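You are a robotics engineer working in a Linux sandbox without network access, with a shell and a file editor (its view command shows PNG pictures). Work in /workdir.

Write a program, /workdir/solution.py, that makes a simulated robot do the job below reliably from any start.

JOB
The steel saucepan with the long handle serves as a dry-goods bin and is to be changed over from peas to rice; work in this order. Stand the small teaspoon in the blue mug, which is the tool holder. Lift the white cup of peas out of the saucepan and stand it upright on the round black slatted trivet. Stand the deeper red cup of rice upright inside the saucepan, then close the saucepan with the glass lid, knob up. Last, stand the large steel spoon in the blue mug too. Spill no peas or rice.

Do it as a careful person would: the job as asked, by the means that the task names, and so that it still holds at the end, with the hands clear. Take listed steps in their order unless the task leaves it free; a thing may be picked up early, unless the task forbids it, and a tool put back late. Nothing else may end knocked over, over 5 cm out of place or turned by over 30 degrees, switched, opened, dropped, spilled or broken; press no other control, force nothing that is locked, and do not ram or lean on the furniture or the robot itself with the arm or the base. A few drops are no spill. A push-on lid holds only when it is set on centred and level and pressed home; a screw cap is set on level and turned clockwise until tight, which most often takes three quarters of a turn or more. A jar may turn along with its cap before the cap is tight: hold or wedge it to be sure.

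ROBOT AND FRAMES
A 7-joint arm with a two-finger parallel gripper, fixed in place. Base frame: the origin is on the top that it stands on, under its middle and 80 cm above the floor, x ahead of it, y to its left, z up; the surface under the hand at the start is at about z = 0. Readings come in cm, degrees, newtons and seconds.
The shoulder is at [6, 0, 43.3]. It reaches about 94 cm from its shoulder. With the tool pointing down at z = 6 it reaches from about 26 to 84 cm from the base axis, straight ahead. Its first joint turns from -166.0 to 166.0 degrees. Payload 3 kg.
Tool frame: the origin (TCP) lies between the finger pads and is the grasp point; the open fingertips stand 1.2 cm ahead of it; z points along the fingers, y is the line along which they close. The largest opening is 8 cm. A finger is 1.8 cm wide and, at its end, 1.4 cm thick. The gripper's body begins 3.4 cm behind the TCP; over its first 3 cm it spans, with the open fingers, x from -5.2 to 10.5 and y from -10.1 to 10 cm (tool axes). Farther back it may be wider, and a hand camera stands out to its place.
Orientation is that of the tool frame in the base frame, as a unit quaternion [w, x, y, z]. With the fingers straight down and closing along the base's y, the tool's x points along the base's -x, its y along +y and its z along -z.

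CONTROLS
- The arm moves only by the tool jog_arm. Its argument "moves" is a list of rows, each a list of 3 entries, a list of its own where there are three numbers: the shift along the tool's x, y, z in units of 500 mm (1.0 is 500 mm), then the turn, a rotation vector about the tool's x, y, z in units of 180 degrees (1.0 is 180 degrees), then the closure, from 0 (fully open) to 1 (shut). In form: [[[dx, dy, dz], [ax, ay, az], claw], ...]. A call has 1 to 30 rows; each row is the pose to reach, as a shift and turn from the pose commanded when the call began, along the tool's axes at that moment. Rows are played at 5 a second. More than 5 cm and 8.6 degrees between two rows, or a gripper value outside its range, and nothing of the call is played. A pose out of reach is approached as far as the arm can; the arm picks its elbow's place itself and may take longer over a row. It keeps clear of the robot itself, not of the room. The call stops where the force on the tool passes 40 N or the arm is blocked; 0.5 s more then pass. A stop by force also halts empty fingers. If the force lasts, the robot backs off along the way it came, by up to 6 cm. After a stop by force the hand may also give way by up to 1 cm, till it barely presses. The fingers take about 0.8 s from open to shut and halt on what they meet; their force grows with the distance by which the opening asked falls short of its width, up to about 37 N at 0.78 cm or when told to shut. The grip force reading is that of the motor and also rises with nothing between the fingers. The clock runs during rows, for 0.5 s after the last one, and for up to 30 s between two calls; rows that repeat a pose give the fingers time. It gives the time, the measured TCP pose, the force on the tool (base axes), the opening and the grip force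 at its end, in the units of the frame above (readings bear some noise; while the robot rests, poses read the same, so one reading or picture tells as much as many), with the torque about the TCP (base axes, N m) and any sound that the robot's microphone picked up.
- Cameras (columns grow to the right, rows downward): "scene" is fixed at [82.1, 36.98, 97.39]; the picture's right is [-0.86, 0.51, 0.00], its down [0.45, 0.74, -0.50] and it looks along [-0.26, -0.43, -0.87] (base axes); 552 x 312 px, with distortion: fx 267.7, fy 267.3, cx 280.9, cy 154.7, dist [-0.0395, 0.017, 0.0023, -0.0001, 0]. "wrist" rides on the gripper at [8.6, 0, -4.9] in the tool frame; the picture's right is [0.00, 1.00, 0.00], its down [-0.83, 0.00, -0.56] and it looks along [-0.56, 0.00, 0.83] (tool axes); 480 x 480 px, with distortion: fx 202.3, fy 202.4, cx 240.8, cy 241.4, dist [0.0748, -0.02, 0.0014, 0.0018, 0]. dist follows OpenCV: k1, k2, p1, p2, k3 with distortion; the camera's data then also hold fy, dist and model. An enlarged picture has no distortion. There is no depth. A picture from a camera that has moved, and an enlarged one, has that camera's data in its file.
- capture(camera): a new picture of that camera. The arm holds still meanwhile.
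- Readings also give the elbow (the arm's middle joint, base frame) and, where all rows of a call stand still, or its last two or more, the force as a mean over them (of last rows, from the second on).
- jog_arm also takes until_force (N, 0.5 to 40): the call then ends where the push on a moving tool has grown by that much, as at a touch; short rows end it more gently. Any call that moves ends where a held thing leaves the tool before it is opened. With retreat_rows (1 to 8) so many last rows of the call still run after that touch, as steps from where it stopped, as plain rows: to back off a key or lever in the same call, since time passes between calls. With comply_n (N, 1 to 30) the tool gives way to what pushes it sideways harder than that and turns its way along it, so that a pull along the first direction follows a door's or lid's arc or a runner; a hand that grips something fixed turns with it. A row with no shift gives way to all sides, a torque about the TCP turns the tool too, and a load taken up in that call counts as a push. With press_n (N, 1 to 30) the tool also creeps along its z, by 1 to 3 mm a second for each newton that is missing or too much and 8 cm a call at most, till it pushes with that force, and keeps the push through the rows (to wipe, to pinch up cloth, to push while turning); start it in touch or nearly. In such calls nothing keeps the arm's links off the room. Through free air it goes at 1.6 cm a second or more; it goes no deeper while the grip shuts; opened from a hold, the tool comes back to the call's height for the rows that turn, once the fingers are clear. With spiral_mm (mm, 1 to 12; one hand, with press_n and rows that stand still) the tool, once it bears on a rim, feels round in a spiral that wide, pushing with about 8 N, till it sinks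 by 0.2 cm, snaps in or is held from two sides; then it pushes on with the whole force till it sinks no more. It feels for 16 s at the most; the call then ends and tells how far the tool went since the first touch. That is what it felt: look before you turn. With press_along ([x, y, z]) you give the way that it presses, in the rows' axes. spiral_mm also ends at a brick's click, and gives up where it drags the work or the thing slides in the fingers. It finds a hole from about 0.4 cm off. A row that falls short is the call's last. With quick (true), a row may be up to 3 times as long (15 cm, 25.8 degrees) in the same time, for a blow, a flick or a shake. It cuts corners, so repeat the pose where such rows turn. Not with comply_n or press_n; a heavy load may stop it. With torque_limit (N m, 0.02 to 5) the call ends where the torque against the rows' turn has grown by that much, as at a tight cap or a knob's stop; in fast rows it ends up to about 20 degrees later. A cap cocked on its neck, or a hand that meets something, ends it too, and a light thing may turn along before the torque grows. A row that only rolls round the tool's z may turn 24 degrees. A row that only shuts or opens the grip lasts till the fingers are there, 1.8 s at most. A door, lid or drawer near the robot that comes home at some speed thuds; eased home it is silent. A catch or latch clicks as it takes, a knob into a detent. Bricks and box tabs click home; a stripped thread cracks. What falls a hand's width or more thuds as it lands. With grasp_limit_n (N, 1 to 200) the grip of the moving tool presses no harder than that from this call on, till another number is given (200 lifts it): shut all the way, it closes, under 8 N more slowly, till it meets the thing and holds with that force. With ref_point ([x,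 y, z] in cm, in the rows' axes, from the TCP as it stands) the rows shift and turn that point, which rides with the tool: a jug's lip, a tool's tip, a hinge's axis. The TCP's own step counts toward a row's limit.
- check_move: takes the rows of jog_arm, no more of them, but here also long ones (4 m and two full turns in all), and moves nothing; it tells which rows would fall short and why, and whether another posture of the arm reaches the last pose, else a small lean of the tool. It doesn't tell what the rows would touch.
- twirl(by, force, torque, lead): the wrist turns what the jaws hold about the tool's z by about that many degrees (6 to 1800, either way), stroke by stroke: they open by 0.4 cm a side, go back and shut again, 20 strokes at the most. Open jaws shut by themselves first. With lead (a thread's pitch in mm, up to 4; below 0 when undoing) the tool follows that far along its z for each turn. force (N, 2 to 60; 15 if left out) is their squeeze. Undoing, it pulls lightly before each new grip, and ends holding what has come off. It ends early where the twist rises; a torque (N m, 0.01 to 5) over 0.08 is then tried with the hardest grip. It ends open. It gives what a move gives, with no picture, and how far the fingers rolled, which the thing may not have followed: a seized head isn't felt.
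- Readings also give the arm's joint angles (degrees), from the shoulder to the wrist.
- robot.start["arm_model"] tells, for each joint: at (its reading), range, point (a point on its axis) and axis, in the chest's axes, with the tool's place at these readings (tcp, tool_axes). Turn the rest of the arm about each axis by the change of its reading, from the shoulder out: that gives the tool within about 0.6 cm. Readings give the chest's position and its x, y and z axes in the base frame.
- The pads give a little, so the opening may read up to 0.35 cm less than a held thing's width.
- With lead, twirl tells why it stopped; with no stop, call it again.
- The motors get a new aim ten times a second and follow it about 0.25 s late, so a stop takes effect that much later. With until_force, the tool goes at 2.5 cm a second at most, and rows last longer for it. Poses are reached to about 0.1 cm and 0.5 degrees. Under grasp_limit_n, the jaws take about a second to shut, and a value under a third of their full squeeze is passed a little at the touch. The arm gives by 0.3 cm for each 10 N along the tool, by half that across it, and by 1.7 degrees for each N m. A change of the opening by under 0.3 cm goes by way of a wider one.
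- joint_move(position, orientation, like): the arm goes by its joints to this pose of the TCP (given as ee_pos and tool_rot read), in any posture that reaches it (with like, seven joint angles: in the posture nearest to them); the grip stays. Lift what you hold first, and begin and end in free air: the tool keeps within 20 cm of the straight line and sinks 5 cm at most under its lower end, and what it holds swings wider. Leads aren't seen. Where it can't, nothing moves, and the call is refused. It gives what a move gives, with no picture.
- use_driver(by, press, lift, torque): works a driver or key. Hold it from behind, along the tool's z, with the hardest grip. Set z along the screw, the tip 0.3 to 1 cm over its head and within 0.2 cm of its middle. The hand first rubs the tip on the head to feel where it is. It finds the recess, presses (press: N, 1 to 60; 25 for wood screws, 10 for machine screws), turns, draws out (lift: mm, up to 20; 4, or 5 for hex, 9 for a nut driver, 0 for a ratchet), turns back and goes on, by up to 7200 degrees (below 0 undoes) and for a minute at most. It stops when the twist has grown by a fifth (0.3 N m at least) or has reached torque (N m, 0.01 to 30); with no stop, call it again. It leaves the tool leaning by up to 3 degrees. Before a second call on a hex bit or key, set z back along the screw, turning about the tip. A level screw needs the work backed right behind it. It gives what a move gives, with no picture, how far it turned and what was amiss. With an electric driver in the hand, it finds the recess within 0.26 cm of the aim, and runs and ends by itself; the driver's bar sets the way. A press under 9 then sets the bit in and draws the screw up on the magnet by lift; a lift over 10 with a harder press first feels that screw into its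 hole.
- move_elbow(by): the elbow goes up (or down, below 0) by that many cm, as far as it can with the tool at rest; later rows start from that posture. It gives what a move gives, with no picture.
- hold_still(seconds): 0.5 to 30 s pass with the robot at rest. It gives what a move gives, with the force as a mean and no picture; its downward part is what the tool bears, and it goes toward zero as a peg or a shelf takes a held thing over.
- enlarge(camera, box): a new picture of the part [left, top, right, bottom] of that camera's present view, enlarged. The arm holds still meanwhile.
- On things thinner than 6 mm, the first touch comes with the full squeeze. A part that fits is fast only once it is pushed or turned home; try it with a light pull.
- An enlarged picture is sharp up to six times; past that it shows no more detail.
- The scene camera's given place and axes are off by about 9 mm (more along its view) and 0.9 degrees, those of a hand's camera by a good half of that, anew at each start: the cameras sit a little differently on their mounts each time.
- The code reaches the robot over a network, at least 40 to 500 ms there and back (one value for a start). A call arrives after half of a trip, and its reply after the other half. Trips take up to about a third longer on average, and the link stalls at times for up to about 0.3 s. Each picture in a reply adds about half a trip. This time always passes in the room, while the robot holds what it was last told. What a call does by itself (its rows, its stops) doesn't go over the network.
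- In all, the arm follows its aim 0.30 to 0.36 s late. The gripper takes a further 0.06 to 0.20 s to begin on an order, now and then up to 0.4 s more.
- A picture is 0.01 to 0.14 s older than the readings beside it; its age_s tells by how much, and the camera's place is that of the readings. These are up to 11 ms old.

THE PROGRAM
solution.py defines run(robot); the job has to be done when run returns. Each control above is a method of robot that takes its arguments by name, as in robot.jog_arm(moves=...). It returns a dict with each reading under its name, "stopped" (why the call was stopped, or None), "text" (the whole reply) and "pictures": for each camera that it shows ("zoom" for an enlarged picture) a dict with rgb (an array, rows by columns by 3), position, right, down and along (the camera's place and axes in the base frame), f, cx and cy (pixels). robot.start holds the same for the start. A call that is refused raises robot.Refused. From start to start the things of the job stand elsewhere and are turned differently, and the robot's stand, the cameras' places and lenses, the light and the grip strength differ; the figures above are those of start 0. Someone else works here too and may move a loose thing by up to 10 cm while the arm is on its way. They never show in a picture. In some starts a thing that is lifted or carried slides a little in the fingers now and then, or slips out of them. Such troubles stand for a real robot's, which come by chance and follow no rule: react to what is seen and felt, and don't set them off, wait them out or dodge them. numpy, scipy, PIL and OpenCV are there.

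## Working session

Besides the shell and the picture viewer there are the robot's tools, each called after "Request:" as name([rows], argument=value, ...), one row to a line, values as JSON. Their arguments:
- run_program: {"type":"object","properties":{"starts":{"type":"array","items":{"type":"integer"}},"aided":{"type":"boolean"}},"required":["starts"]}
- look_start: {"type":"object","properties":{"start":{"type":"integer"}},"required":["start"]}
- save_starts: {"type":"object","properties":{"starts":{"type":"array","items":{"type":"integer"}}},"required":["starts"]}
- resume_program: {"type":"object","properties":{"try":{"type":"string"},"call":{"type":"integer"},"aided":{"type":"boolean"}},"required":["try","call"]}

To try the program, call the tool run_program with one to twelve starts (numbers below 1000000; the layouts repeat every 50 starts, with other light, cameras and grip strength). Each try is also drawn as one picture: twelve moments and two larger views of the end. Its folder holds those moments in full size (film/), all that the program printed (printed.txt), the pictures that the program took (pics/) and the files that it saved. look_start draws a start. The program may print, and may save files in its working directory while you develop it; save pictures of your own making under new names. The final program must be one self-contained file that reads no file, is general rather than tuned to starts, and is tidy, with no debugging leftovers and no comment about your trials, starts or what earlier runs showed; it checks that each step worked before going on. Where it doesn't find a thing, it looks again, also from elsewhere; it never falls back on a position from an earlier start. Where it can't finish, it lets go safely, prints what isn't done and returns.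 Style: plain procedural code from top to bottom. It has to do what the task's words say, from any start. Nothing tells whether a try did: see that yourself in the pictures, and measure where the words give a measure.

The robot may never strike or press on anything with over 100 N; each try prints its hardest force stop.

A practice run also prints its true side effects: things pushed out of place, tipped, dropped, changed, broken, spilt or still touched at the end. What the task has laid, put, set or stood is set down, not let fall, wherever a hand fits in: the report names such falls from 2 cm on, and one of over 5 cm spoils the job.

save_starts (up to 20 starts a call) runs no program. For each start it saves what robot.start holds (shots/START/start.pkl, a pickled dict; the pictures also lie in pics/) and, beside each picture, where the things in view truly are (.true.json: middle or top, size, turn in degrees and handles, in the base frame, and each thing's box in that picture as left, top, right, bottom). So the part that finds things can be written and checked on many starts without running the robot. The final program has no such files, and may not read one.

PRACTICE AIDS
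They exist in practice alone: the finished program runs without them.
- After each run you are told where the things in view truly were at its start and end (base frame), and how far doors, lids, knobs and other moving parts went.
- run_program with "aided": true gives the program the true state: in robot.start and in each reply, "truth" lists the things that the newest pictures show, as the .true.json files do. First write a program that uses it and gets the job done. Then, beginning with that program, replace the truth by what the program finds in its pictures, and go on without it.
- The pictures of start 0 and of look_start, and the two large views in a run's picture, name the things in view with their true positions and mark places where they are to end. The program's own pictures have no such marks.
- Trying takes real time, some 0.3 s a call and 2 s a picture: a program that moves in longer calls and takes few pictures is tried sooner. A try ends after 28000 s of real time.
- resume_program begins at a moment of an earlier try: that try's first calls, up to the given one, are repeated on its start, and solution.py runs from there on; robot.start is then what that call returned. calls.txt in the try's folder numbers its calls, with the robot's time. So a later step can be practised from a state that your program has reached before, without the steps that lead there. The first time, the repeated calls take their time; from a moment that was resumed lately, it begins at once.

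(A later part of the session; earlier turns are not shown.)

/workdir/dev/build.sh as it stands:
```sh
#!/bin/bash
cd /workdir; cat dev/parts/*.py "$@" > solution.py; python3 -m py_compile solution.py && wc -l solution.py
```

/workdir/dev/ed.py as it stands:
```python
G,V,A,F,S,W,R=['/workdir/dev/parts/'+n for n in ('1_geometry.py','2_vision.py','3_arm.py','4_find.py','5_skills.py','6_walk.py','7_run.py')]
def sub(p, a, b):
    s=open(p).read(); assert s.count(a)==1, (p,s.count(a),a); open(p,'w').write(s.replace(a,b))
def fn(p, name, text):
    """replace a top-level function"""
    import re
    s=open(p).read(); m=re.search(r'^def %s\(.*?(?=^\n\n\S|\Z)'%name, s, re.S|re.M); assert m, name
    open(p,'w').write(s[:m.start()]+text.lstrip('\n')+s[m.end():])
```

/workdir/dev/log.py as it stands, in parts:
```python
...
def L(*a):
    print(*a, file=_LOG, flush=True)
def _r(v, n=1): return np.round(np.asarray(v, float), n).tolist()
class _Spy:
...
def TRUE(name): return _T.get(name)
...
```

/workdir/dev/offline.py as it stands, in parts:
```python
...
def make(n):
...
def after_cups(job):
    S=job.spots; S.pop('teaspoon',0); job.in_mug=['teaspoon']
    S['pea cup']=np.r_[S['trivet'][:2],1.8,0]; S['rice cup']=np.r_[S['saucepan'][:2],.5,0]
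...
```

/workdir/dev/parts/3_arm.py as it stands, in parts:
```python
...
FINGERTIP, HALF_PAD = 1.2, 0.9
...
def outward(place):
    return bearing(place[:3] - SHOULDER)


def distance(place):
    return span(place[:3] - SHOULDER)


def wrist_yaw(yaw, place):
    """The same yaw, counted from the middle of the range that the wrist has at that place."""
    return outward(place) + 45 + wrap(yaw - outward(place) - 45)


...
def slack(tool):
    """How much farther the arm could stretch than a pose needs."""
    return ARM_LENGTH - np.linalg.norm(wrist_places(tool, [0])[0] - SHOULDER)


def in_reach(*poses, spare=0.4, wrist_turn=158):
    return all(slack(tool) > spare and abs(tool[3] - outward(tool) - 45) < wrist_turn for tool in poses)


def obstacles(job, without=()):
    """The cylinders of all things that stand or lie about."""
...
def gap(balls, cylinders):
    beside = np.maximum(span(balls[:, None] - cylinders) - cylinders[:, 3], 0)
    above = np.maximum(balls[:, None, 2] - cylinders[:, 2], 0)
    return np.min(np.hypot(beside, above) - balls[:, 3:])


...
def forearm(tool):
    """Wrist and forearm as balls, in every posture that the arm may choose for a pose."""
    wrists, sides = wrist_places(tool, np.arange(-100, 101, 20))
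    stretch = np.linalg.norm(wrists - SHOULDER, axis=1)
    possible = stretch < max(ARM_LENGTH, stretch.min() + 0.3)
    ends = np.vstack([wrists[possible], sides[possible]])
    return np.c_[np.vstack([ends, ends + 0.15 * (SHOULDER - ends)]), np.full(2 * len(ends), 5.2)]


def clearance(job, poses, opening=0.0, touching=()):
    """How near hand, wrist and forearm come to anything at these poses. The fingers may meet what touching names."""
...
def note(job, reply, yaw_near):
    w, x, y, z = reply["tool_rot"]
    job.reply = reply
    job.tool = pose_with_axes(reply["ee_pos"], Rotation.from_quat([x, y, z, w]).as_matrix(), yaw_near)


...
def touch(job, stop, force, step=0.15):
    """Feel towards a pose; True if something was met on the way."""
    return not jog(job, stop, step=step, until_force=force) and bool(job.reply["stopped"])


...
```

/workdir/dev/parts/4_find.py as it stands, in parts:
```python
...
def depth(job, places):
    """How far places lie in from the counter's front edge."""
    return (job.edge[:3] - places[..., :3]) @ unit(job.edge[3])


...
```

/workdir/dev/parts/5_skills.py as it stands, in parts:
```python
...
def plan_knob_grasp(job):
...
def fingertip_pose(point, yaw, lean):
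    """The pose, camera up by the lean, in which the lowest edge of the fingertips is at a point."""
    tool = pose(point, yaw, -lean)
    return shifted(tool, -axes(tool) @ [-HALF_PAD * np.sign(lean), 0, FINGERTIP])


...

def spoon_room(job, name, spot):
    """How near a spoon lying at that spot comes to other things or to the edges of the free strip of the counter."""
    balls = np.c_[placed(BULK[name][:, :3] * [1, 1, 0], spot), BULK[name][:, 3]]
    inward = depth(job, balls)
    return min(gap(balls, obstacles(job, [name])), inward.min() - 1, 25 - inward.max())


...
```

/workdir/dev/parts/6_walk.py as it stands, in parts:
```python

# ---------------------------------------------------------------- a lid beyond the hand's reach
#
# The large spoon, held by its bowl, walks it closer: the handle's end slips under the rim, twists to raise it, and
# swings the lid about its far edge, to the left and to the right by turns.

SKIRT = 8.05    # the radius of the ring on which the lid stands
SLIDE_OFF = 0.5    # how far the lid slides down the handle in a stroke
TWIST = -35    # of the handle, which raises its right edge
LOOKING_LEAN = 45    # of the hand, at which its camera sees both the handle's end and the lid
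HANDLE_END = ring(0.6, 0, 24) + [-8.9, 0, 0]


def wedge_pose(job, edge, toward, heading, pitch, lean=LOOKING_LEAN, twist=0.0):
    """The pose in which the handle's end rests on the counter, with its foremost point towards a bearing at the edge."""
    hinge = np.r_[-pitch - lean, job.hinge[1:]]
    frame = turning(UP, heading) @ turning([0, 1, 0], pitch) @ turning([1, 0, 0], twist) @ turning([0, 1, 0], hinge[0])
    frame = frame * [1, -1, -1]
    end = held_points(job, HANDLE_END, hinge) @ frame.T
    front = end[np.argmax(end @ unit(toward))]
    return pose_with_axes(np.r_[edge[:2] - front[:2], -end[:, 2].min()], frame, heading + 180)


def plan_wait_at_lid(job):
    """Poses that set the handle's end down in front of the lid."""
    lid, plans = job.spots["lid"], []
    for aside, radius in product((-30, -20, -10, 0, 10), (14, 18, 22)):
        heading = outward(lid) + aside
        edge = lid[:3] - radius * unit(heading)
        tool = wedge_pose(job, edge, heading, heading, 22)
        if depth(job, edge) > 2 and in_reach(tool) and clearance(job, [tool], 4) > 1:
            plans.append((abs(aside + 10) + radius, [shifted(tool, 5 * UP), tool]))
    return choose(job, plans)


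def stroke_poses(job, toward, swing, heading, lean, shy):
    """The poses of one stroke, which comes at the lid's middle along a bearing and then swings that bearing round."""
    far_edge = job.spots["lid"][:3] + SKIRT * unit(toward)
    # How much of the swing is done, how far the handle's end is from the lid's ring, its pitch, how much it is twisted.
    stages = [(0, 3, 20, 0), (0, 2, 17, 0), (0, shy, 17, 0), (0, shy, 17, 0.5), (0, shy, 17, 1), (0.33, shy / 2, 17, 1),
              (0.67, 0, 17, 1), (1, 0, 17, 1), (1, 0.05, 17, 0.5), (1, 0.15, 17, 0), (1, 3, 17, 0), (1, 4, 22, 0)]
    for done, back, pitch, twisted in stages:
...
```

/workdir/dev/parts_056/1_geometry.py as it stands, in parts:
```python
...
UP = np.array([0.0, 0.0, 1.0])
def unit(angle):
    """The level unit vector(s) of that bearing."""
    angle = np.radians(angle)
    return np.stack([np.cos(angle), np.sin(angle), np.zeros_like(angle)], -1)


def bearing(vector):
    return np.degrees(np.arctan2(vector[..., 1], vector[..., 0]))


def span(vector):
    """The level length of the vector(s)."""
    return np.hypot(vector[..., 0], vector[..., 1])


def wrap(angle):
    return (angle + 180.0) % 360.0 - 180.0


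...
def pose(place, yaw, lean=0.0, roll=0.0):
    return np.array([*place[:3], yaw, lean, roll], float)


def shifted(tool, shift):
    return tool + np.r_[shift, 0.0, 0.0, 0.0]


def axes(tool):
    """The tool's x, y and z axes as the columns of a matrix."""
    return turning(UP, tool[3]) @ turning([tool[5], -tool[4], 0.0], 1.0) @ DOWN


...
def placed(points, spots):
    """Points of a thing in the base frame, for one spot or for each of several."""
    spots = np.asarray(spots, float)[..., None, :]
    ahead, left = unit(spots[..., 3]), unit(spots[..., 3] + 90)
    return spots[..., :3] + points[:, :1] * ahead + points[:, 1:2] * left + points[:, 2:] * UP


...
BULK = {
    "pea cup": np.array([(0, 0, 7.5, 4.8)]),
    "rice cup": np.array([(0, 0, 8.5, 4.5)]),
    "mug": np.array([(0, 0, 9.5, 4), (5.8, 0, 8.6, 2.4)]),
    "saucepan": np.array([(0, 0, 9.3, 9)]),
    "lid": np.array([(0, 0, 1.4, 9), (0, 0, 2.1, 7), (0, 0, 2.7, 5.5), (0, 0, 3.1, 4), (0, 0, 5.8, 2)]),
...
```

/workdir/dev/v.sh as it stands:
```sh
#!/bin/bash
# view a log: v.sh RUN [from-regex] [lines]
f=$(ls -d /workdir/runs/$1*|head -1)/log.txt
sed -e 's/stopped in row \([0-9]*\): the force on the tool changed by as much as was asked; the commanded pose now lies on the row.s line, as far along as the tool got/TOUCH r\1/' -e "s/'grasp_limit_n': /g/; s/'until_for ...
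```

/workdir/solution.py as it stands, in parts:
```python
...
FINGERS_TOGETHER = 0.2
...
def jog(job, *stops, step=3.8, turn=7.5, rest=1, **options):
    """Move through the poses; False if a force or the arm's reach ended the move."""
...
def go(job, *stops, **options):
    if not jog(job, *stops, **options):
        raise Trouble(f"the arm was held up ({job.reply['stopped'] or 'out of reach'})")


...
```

```bash
cd /workdir && cat > dev/t_lever.py <<'E'

def true_spots(job):
    for a, b in (("large spoon", "spoon"), ("lid", "saucepan lid")):
        c, yaw, tilt = TRUE(b); job.spots[a] = np.r_[c[:2], 0, yaw]

def on_spoon(spot, x, z, lean=40):
    return fingertip_pose(placed(np.array([[x, 0, z]]), spot)[0], spot[3] % 360, lean)

def lever_stroke(job, t, swing, hd=0, force=12, px=8.8, deep=8.15):
    true_spots(job)
    lid = job.spots["lid"]; ahead = outward(lid); toward = ahead + t; heading = ahead + hd
    end = lid[:3] - (deep + 0.6) * unit(toward)       # centre of the handle's round end
    goal = np.r_[end - 8.9 * unit(heading), heading + 180]
    wait = goal - np.r_[2.5 * unit(heading), 0]
    for _ in range(3):
        spot = job.spots["large spoon"]
        off = placed(np.array([[-8.9, 0, 0]]), spot)[0] - placed(np.array([[-8.9, 0, 0]]), wait)[0]
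        L('  off', _r(off, 2), _r(wrap(spot[3] - wait[3])))
        if abs(off @ unit(heading + 90)) < 0.4 and abs(off @ unit(heading)) < 1 and abs(wrap(spot[3] - wait[3])) < 4: break
        a, b = on_spoon(spot, 6.2, 1.4), on_spoon(wait, 6.2, 1.4)
        go(job, shifted(a, 1.0 * UP), step=2)
        touch(job, shifted(a, -UP), 2)
        press = dict(press_n=4, press_along=(-UP @ axes(job.tool)).tolist())
        jog(job, rest=4, **press)
        back = shifted(a, (job.tool[2] - a[2]) * UP - (1.5 * unit(heading) if distance(a) > 80 else 0))
        jog(job, back, shifted(b, (job.tool[2] - b[2]) * UP), step=0.6, turn=2.5, rest=2, **press)
        jog(job, shifted(job.tool, 1.2 * UP), step=0.6)
        true_spots(job)
    spot = job.spots["large spoon"]; heading = spot[3] + 180
    tip = placed(np.array([[-8.9, 0, 0]]), spot)[0]
    s = np.arange(0, 6, 0.02); gaps = span(tip + s[:, None] * unit(heading) - lid[:3]) - 0.6
    s = s[np.argmax(gaps < deep)]
    goal = spot + np.r_[s * unit(heading), 0]
    L('  push', s, 'slack', slack(on_spoon(goal, px, 1.4)), slack(on_spoon(goal, px, 1.0)))
    go(job, on_spoon(spot, 11, 2.4), on_spoon(spot, 11, 0.6), step=1)
    go(job, on_spoon(goal, 10.3, 0.6), step=0.3, rest=2)
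    go(job, on_spoon(goal, 10.6, 0.7), on_spoon(goal, 10.5, 2.0), on_spoon(goal, px, 2.0), step=0.6)
    true_spots(job); goal = job.spots["large spoon"]; lid = job.spots["lid"]
    tip = placed(np.array([[-8.9, 0, 0]]), goal)[0]
    L('  engaged r', span(tip - lid[:3]) - 0.6)
    touch(job, on_spoon(goal, px, 0.5), 3)
    press = dict(press_n=force, press_along=(-UP @ axes(job.tool)).tolist())
    jog(job, rest=6, **press)
    job.robot.capture(camera="wrist")
    toward = bearing(lid[:3] - tip); far = lid[:3] + SKIRT * unit(toward); arm = span(far - tip)
    bottom = placed(np.array([[6.5, 0, 0]]), goal)[0]
    z = job.tool[2]
    for part in (0.25, 0.5, 0.75, 1):
        e = far - arm * unit(toward + swing * part)
        h = bearing(e - bottom); bottom = e - 15.4 * unit(h)
        p = on_spoon(np.r_[e - 8.9 * unit(h), h + 180], px, 1.4); p[2] = job.tool[2]
        L('  want end', _r(e, 2), 'heading', _r(h))
        jog(job, p, step=0.3, turn=1.5, rest=1, **press)
    job.robot.capture(camera="wrist")
    jog(job, shifted(job.tool, 0.6 * UP), shifted(job.tool, 1.6 * UP - 0.5 * unit(heading)), step=0.25)
    true_spots(job)
    L('  ===> d', _r(distance(job.spots["lid"]), 2), _r(job.spots["lid"]))

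def run(robot):
    robot = _Spy(robot)
    job = SimpleNamespace(robot=robot, mount=np.zeros(6), spots={}, in_mug=[], held=None, load=None, opening=FINGERS_TOGETHER)
    joints = robot.start["joint angles"]
    note(job, robot.start, joints[0] + joints[2] - joints[6])
    go(job, shifted(job.tool, (45 - job.tool[2]) * UP))
    go(job, pose([60, 0, 40], 90), pose([70, 0, 20], 180, -40))
    robot.move_elbow(by=30)
    robot.capture(camera="wrist")
    try:
        for a in STROKES: lever_stroke(job, *a)
    except Trouble as e: L('TROUBLE', e)
    jog(job, shifted(job.tool, [-5, 0, 10]))
STROKES = [(22, -24, -6), (-25, 26, 0)]
E
dev/build.sh dev/log.py dev/t_lever.py
```

```text
1383 solution.py
```

Request:
run_program(starts=[37], aided=true)

```text
start 37: the program ran to its end; ended at 56 s after 25 calls; force stops 0; side effects: none; picture: runs/060_start37/film.png
truly, at the start (base frame, cm): teaspoon middle [81.8, 10.2, 0.7], turned -18.0 degrees; mug middle [93.4, -11.4, 4.8], turned 68.0 degrees; cup of peas middle [77.0, -19.0, 4.3], turned 180.0 degrees; trivet middle [50.4, 4.9, 0.9], turned 87.0 degrees; cup of rice middle [61.0, -13.0, 4.3], turned 180.0 degrees; saucepan middle [77.0, -27.4, 4.9], turned -90.0 degrees; saucepan lid middle [116.8, 0.0, 2.9], turned 160.0 degrees; spoon middle [79.7, -0.1, 0.9], turned 180.0 degrees; left burner knob middle [35.0, -19.0, 5.1], turned to 0.0 degrees (shut 0.0, open 160.0)
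truly, at the end (base frame, cm): teaspoon middle [81.8, 10.2, 0.7], turned -18.0 degrees; mug middle [96.9, -12.5, 4.8], turned 64.0 degrees; cup of peas middle [77.9, -19.7, 4.3], turned 174.0 degrees; trivet middle [50.4, 4.9, 0.9], turned 87.0 degrees; cup of rice middle [61.0, -13.0, 4.3], turned 180.0 degrees; saucepan middle [77.0, -28.0, 4.9], turned -96.0 degrees; saucepan lid middle [116.5, 2.8, 2.9], turned 139.0 degrees; spoon middle [98.9, 0.0, 0.9], turned -164.0 degrees; garlic bulb middle [108.0, -21.0, 4.4], turned -160.0 degrees; mortar middle [95.0, -38.0, 4.3], turned 180.0 degrees; wooden board middle [118.0, -25.0, 0.9], turned -178.0 degrees; carrot middle [118.0, -31.0, 3.4], turned -172.0 degrees
truly, parts that move: left burner knob turns from 0 (shut) to 160 (open) degrees: 0 at the start, 0 to 0 on the way, 0 at the end; right pot cupboard door turns from 0 (shut) to 108 (open) degrees: 0 at the start, 0 to 0 on the way, 0 at the end; left pot cupboard door turns from 0 (shut) to 108 (open) degrees: 0 at the start, 0 to 0 on the way, 0 at the end
```

```bash
cd /workdir && dev/v.sh 060 . 80 230
```

```text
1 <module><_run_code [48.25,6.81,45.07] F [0.3,-0.2,-0.1] w 0.26 teaspoon([81.8,10.2,0.7],-18.0,0) mug([93.4,-11.4,4.8],68.0,0) cupofpeas([77.0,-19.0,4.3],180.0,0) trivet([50.4,4.9,0.9],87.0,0) cupofrice([61.0,-13.0,4.3],180.0,0) 
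2 <module><_run_code [63.83,0.01,32.14] F [-0.1,-1.1,0.1] w 0.26 
3 <module><_run_code [70.08,0.03,19.93] F [0.6,0.6,-0.8] w 0.26 
4 move_elbow
 off [-17.6,2.92,0.0] 6.0
6 lever_stroke<<module> [73.37,-0.08,3.97] F [-0.8,0.6,-0.6] w 0.26 
7 touch<lever_stroke {u2} [73.41,-0.09,2.46] F [0.2,-0.7,0.7] w 0.26 TOUCH r12 
8 lever_stroke<<module> {p4} [73.43,-0.08,2.42] F [-0.9,0.6,3.7] w 0.24 
9 lever_stroke<<module> {p4} [84.62,-0.88,2.4] F [-2.0,1.8,4.3] w 0.23 cupofpeas([77.8,-19.6,4.3],174.0,0) saucepan([77.0,-27.9,4.9],-96.0,0) spoon([90.9,-1.2,0.9],177.0,0)
10 lever_stroke<<module> {p4} [90.98,-1.52,2.39] F [-1.5,0.7,4.2] w 0.23 OOR spoon([97.3,-2.1,0.9],175.0,0)
11 lever_stroke<<module> [90.88,-1.5,3.32] F [-0.9,-1.0,-0.2] w 0.22 
 off [-0.03,0.14,0.0] 1.0
 push 2.46 slack 0.34161121842458897 0.17222659333499735
12 lever_stroke<<module> [86.33,-1.02,2.15] F [0.5,0.3,0.1] w 0.22 
13 lever_stroke<<module> [89.44,-1.5,2.15] F [-0.4,0.1,2.2] w 0.28 spoon([99.9,-2.2,1.0],176.0,2)
14 lever_stroke<<module> [90.83,-1.46,3.39] F [0.1,0.3,0.9] w 0.25 spoon([99.9,-2.3,0.9],176.0,0)
 engaged r 7.936897119909796
15 touch<lever_stroke {u3} [90.97,-1.6,2.95] F [0.4,-0.3,0.5] w 0.27 f0.5 TOUCH r6 spoon([100.0,-2.3,1.0],175.0,2)
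16 lever_stroke<<module> {p12} [91.23,-1.56,2.8] F [-0.5,-1.0,10.2] w 0.24 saucepanlid([117.1,0.0,3.2],160.0,2) spoon([100.2,-2.3,1.2],175.0,4)
 want end [108.27,-1.26,0.0] heading 2.3
18 lever_stroke<<module> {p12} [90.57,-1.89,2.71] F [0.5,3.4,13.6] w 0.24 mug([93.7,-11.6,4.8],69.0,0) saucepanlid([116.9,0.9,3.5],154.0,4) spoon([99.6,-1.6,1.5],-178.0,5)
 want end [107.94,0.44,0.0] heading 8.7
19 lever_stroke<<module> {p12} [90.35,-2.22,2.72] F [1.2,3.1,11.9] w 0.24 mug([94.6,-11.9,4.8],70.0,0) saucepanlid([116.8,1.7,3.4],148.0,4) spoon([99.3,-0.9,1.4],-172.0,5)
 want end [107.79,2.17,0.0] heading 15.1
20 lever_stroke<<module> {p12} [90.53,-2.55,2.72] F [-3.8,2.8,12.5] w 0.24 mug([95.9,-12.3,4.8],68.0,0) saucepanlid([116.7,2.5,3.4],142.0,3) spoon([99.2,-0.2,1.4],-165.0,5)
 want end [107.82,3.91,0.0] heading 21.1
21 lever_stroke<<module> {p12} [90.67,-2.59,2.8] F [0.7,0.0,10.4] w 0.26 OOR mug([96.3,-12.4,4.8],67.0,0) saucepanlid([116.6,2.8,3.2],140.0,2) spoon([99.3,0.1,1.3],-163.0,4)
23 lever_stroke<<module> [90.03,-2.53,3.67] F [0.3,0.1,-0.2] w 0.25 saucepanlid([116.5,2.8,2.9],139.0,0) spoon([98.9,0.0,0.9],-164.0,0)
 ===> d 110.54 [116.5,2.8,0.0,139.0]
 off [1.48,-3.78,0.0] 14.5
24 lever_stroke<<module> [91.39,-2.06,3.74] F [-0.1,0.1,-0.2] w 0.25 OOR mug([96.9,-12.5,4.8],64.0,0)
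TROUBLE the arm was held up (out of reach)
25 <module><_run_code [86.55,-1.92,13.78] F [-0.4,0.3,-0.6] w 0.25 
```

View /workdir/runs/060_start37/film.png

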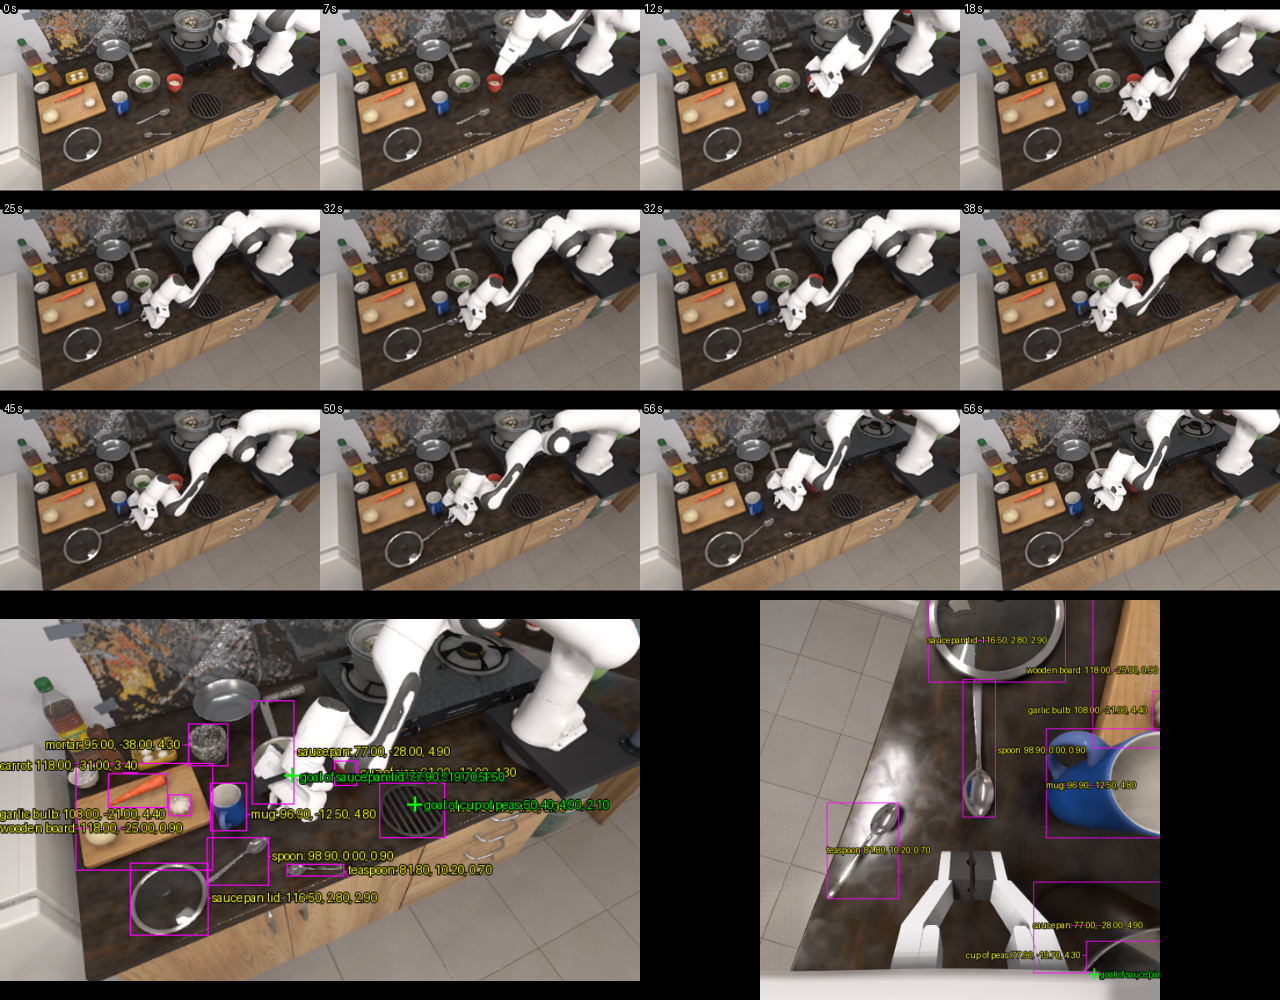

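```bash
cd /workdir && cp -r dev/parts dev/parts_058
python3 - <<'E'
import sys; sys.path.insert(0,'dev')
from ed import *
sub(A,"stretch.min() + 0.3)","stretch.min() + 0.8)")
open(W,'w').write('''

# ---------------------------------------------------------------- a lid beyond the hand's reach
#
# The large spoon walks it closer. Lying on the counter, it is pushed with its handle under the lid's rim; a press on
# the tip of its bowl raises the rim, and a turn swings the lid about its far edge, to the left and right by turns.

SKIRT = 8.05    # the radius of the ring on which the lid stands
HANDLE_END, END_RADIUS, BOWL_BOTTOM, LEVER_POINT, BOWL_TIP, BOWL_TOP = -8.9, 0.6, 6.4, 8.8, 9.47, 1.4    # on the large spoon
RUN_UP = 3.2    # how far short of the lid's ring the spoon waits
SHOVE = 0.012    # how far, for each degree of the swing, the handle keeps pushing in under the rim
SKIM = 0.35    # the height of the fingertips while they push the spoon


def on_spoon(spot, along, height, lean):
    """The pose with the fingertips' edge across a lying spoon and the fingers leaning towards its handle."""
    return fingertip_pose(spot[:3] + along * unit(spot[3]) + height * UP, wrist_yaw(spot[3], spot), lean)


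def behind_tip(lean):
    """Where along the spoon the fingertips' edge is while they push at its bowl."""
    return BOWL_TIP + min(2 * HALF_PAD * np.cos(np.radians(lean)), (BOWL_TOP - SKIM) / np.tan(np.radians(lean)))


def advanced(spot, far):
    """The spot of a spoon that has moved that far, handle first."""
    return spot - np.r_[far * unit(spot[3]), 0]


def approach(job, spot):
    """The bearing from the handle's end to the lid's middle once the spoon is pushed in; None if it misses the lid."""
    to_lid = job.spots["lid"][:3] - advanced(spot, -HANDLE_END)[:3]
    aside = to_lid @ unit(spot[3] - 90) / (SKIRT + END_RADIUS)
    return spot[3] + 180 + np.degrees(np.arcsin(aside)) if abs(aside) < 0.94 else None


def swing_spots(job, yaw, toward, swing):
    """The spoon's spots while its handle swings the lid; the bowl follows like a wheel, which never slips sideways."""
    far_edge, spots = job.spots["lid"][:3] + SKIRT * unit(toward), []
    for done in np.linspace(0, swing, 2 + abs(swing) // 5):
        end = far_edge - (2 * SKIRT + END_RADIUS - SHOVE * abs(done)) * unit(toward + done)
        if spots:
            yaw += wrap(bearing(advanced(spots[-1], -BOWL_BOTTOM)[:3] - end) - yaw)
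        spots.append(advanced(np.r_[end, yaw], HANDLE_END))
    return spots


def plan_stroke(job, waiting, margin):
    """Of the spots where the spoon might wait, the one with the most useful stroke, its spots in it and the hand's lean."""
    centre, others, strokes = job.spots["lid"][:3], obstacles(job, ["lid", "large spoon"]), []
    for spot, swing in product(waiting, (-65, -55, -45, -35, -25, -18, 18, 25, 35, 45, 55, 65)):
        toward = approach(job, spot)
        if toward is not None and depth(job, centre + SKIRT * unit(toward)) > 1:
            after = centre + (SKIRT + SHOVE * abs(swing)) * unit(toward) - SKIRT * unit(toward + swing)
            room = gap(np.array([[*after, 9]]), others)
            if 6 < depth(job, after) < 17.5 and room > 0 and distance(after) < distance(centre) + SHOVE * abs(swing) + 0.2:
                awkward = abs(wrap(spot[3] + 180 - toward)) / 100 + 2 * max(0, 3 - room)
                strokes.append((distance(after) + 0.04 * (depth(job, after) - 10) ** 2 + awkward, spot, toward, swing))
                job.after = getattr(job, "after", {}); job.after[id(spot), swing] = after
    for _, spot, toward, swing in sorted(strokes, key=lambda stroke: stroke[0]):
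        if distance(centre - (SKIRT + END_RADIUS) * unit(toward) + (LEVER_POINT - HANDLE_END) * unit(spot[3])) > 86:
            continue
        spots = swing_spots(job, spot[3], toward, swing)
        spots.append(advanced(spots[-1], -RUN_UP))
        if abs(wrap(spots[-1][3] + 180 - toward - swing)) > 55 or min(spoon_room(job, "large spoon", at, ["lid"]) for at in [spot] + spots) < margin / 2:
            continue
        for lean in (25, 34, 18, 42):
            poses = [on_spoon(at, LEVER_POINT, BOWL_TOP - 0.3, lean) for at in spots]
            poses += [on_spoon(spot, along, height, lean) for along, height in ((BOWL_BOTTOM, BOWL_TOP), (behind_tip(lean) + 1, SKIM))]
            if in_reach(*poses, spare=0.2 * margin) and clearance(job, poses[::-1], 0, ["large spoon", "lid"]) > 0.2 + margin / 2:
                job.stroke = (round(wrap(toward - outward(centre))), swing, round(wrap(spot[3] + 180 - outward(centre))), round(wrap(spots[-1][3] + 180 - outward(centre))), lean, job.after[id(spot), swing].round(1))
                return spot, spots, lean
    return None


def waiting_spots(job):
    lid, spots = job.spots["lid"], []
    for heading, slant in product(outward(lid) + np.arange(-40, 21, 5), range(-60, 61, 5)):
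        end = lid[:3] - (SKIRT + END_RADIUS) * unit(heading + slant)
        spots.append(advanced(np.r_[end, heading + 180], HANDLE_END - RUN_UP))
    return spots
''')
fn(S,'spoon_room','''
def spoon_room(job, name, spot, without=()):
    """How near a spoon lying at that spot comes to other things or to the edges of the free strip of the counter."""
    balls = np.c_[placed(BULK[name][:, :3] * [1, 1, 0], spot), BULK[name][:, 3]]
    inward = depth(job, balls)
    return min(gap(balls, obstacles(job, [name, *without])), inward.min() - 1, 25 - inward.max())
''')
E
cat > dev/t_strokes.py <<'E'
import sys,time; sys.path.insert(0,'/workdir/dev')
from offline import *
for n in map(int,sys.argv[1:]):
    job=make(n); after_cups(job); d=distance(job.spots['lid'])
    print(n,'%.1f'%d,end=': '); t=time.time()
    for k in range(25):
        if plan_knob_grasp(job): break
        p=plan_stroke(job,waiting_spots(job),1)
        if not p: print('X',job.spots['lid'][:2],end=' '); break
        job.spots['lid'][:3]=job.stroke[5]; job.spots['large spoon']=p[1][-1]
        print('%d%+d h%d>%d l%d'%job.stroke[:5],'[%.1f %.0f]'%(distance(job.spots['lid']),depth(job,job.spots['lid'])),end=' ')
    print('|',k,round(time.time()-t),'s',flush=True)
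E
python3 dev/t_strokes.py 4 7 18 19 22 25 32 36 > /tmp/o1 & python3 dev/t_strokes.py 12 33 31 14 5 27 28 37 > /tmp/o2; wait; cat /tmp/o1 /tmp/o2
```

```text
4 100.3: -60+25 h0>-22 l25 [98.0 14] -65+25 h-5>-27 l25 [95.4 16] 35-25 h-25>-3 l42 [94.4 13] -60+25 h0>-22 l25 [92.0 15] 35-25 h-25>-3 l25 [91.0 12] -60+35 h0>-33 l25 [88.0 16] 35-25 h-25>-3 l25 [87.0 12] -60+25 h0>-22 l25 [84.6 15] | 8 18 s
7 96.5: 35-25 h-20>3 l18 [95.5 10] -55+35 h5>-28 l25 [92.9 14] 35-25 h-25>-3 l25 [91.8 11] -60+25 h0>-22 l25 [89.5 14] -65+25 h-5>-27 l25 [86.9 16] 35-25 h-25>-3 l25 [85.9 13] -65+18 h-5>-20 l25 [83.9 14] | 7 16 s
18 98.9: -55+35 h5>-28 l25 [96.3 13] 40-18 h-20>-5 l18 [95.2 11] -60+25 h0>-22 l25 [92.9 14] -65+25 h-5>-27 l25 [90.3 16] 35-25 h-25>-3 l25 [89.3 13] 40-25 h-20>2 l25 [88.0 9] -55+35 h5>-28 l25 [85.4 14] | 7 14 s
19 102.9: -55+35 h5>-28 l25 [100.3 14] 35-25 h-25>-3 l25 [99.2 11] -60+25 h0>-22 l25 [96.9 13] 40-18 h-20>-5 l18 [95.8 11] -60+25 h0>-22 l25 [93.5 14] -65+25 h-5>-27 l25 [90.9 16] 35-25 h-25>-3 l25 [89.9 13] 40-25 h-20>2 l34 [88.6 10] -55+35 h5>-28 l25 [86.0 14] 35-25 h-20>3 l25 [85.0 10] | 10 21 s
22 101.6: 45-25 h-10>13 l25 [100.0 9] -55+35 h5>-28 l25 [97.4 13] 40-35 h-15>19 l18 [95.9 9] -55+35 h5>-28 l25 [93.3 13] -65+18 h-5>-20 l25 [91.3 14] 35-25 h-25>-3 l25 [90.2 11] -60+25 h0>-22 l25 [87.9 14] -65+25 h-5>-27 l25 [85.3 16] | 8 16 s
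25 104.3: 45-25 h-15>7 l25 [102.7 11] -60+35 h0>-33 l25 [99.7 15] 45-25 h-15>7 l25 [98.1 12] -60+25 h-5>-28 l25 [95.7 14] 40-35 h-20>13 l18 [94.4 10] -60+35 h0>-33 l25 [91.4 14] 35-25 h-25>-3 l18 [90.4 11] -60+35 h0>-33 l25 [87.4 15] 35-18 h-25>-10 l18 [86.5 12] -65+25 h-5>-27 l25 [83.8 15] | 10 18 s
32 104.0: -55+35 h5>-28 l25 [101.4 13] -65+18 h-5>-20 l25 [99.4 15] 35-18 h-25>-10 l42 [98.5 12] -60+35 h0>-33 l25 [95.5 16] 30-35 h-30>3 l34 [94.9 11] -60+25 h0>-22 l25 [92.6 14] -65+25 h-5>-27 l25 [90.0 16] 35-25 h-25>-3 l18 [89.0 13] -65+18 h-5>-20 l25 [87.0 14] 35-25 h-25>-3 l25 [85.9 11] -60+25 h0>-22 l25 [83.6 14] | 11 24 s
36 96.5: -60+25 h0>-22 l25 [94.2 14] -65+25 h-5>-27 l25 [91.6 16] 35-25 h-25>-3 l25 [90.6 13] -60+25 h0>-22 l25 [88.2 15] 35-35 h-25>8 l34 [87.3 10] -60+25 h0>-22 l25 [84.9 13] | 6 13 s
12 105.5: -60+25 h0>-22 l34 [103.1 12] -65+25 h-5>-27 l25 [100.5 15] 35-18 h-25>-10 l25 [99.6 12] -65+25 h-5>-27 l25 [96.9 15] 30-25 h-30>-8 l25 [96.2 11] -60+35 h0>-33 l25 [93.2 16] 30-25 h-30>-8 l25 [92.5 12] -65+25 h-5>-27 l25 [89.9 15] 30-25 h-25>-2 l25 [89.1 11] -60+35 h0>-33 l25 [86.2 15] 35-25 h-25>-3 l34 [85.1 12] | 11 23 s
33 107.4: -55+25 h0>-23 l42 [105.3 15] 40-25 h-20>2 l25 [103.9 11] -60+35 h0>-33 l25 [100.9 15] 35-35 h-25>8 l25 [100.0 11] -60+25 h0>-22 l25 [97.6 13] 40-35 h-20>13 l18 [96.1 9] -55+35 h5>-28 l25 [93.5 13] -65+18 h-5>-20 l25 [91.5 14] 35-25 h-25>-3 l25 [90.4 11] -60+25 h0>-22 l25 [88.1 14] -65+25 h-5>-27 l25 [85.5 16] | 11 20 s
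31 107.6: -50+25 h0>-24 l34 [105.7 13] 45-35 h-15>18 l25 [103.9 8] -50+35 h5>-29 l25 [101.6 13] -60+25 h0>-22 l25 [99.2 15] 35-25 h-25>-3 l25 [98.2 12] -60+35 h0>-33 l25 [95.2 16] 35-25 h-25>-3 l34 [94.2 12] -60+25 h0>-22 l25 [91.8 15] 35-25 h-25>-3 l25 [90.8 12] -60+35 h0>-33 l25 [87.8 16] 35-25 h-25>-3 l25 [86.8 12] -60+25 h0>-22 l25 [84.4 15] | 12 23 s
14 108.1: -50+25 h0>-24 l42 [106.2 14] 35-25 h-25>-3 l34 [105.2 10] -55+35 h5>-28 l25 [102.5 15] 35-25 h-25>-3 l25 [101.4 11] -60+25 h0>-22 l25 [99.1 14] -65+25 h-5>-27 l25 [96.5 16] 35-25 h-25>-3 l25 [95.5 13] 40-25 h-20>2 l25 [94.2 10] -55+35 h5>-28 l25 [91.6 14] 40-35 h-20>13 l25 [90.2 9] -55+35 h5>-28 l25 [87.6 13] 45-25 h-15>7 l25 [86.0 10] -60+25 h0>-22 l25 [83.6 13] | 13 23 s
5 109.3: -35+18 h-5>-24 l42 [108.4 13] 25-18 h-10>9 l25 [107.9 11] -50+25 h0>-24 l42 [106.1 14] 45-35 h-15>18 l25 [104.3 9] -55+35 h5>-28 l25 [101.7 14] -65+25 h-5>-27 l25 [99.1 16] 35-25 h-25>-3 l18 [98.1 13] -60+25 h0>-22 l25 [95.7 15] 35-25 h-25>-3 l25 [94.7 12] -60+35 h0>-33 l25 [91.7 16] 35-25 h-25>-3 l25 [90.7 12] -60+25 h0>-22 l25 [88.3 15] 35-35 h-25>8 l34 [87.4 10] -60+25 h0>-22 l25 [85.0 13] | 14 28 s
27 110.6: -20+18 h5>-14 l42 [110.4 13] 10-18 h-15>4 l42 [110.6 11] -20+18 h5>-14 l42 [110.4 13] 10-18 h-15>4 l42 [110.6 11] -20+18 h5>-14 l42 [110.4 13] 10-18 h-15>4 l42 [110.6 11] -20+18 h5>-14 l42 [110.4 13] 10-18 h-15>4 l42 [110.6 11] -20+18 h5>-14 l42 [110.4 13] 10-18 h-15>4 l42 [110.6 11] -20+18 h5>-14 l42 [110.4 13] 10-18 h-15>4 l42 [110.6 11] -20+18 h5>-14 l42 [110.4 13] 10-18 h-15>4 l42 [110.6 11] -20+18 h5>-14 l42 [110.4 13] 10-18 h-15>4 l42 [110.6 11] -20+18 h5>-14 l42 [110.4 13] 10-18 h-15>4 l42 [110.6 11] -20+18 h5>-14 l42 [110.4 13] 10-18 h-15>4 l42 [110.6 11] -20+18 h5>-14 l42 [110.4 13] 10-18 h-15>4 l42 [110.6 11] -20+18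 h5>-14 l42 [110.4 13] 10-18 h-15>4 l42 [110.6 11] -20+18 h5>-14 l42 [110.4 13] | 24 28 s
28 110.2: X [116.2   1.8] | 0 2 s
37 110.8: X [116.8   0. ] | 0 1 s
```

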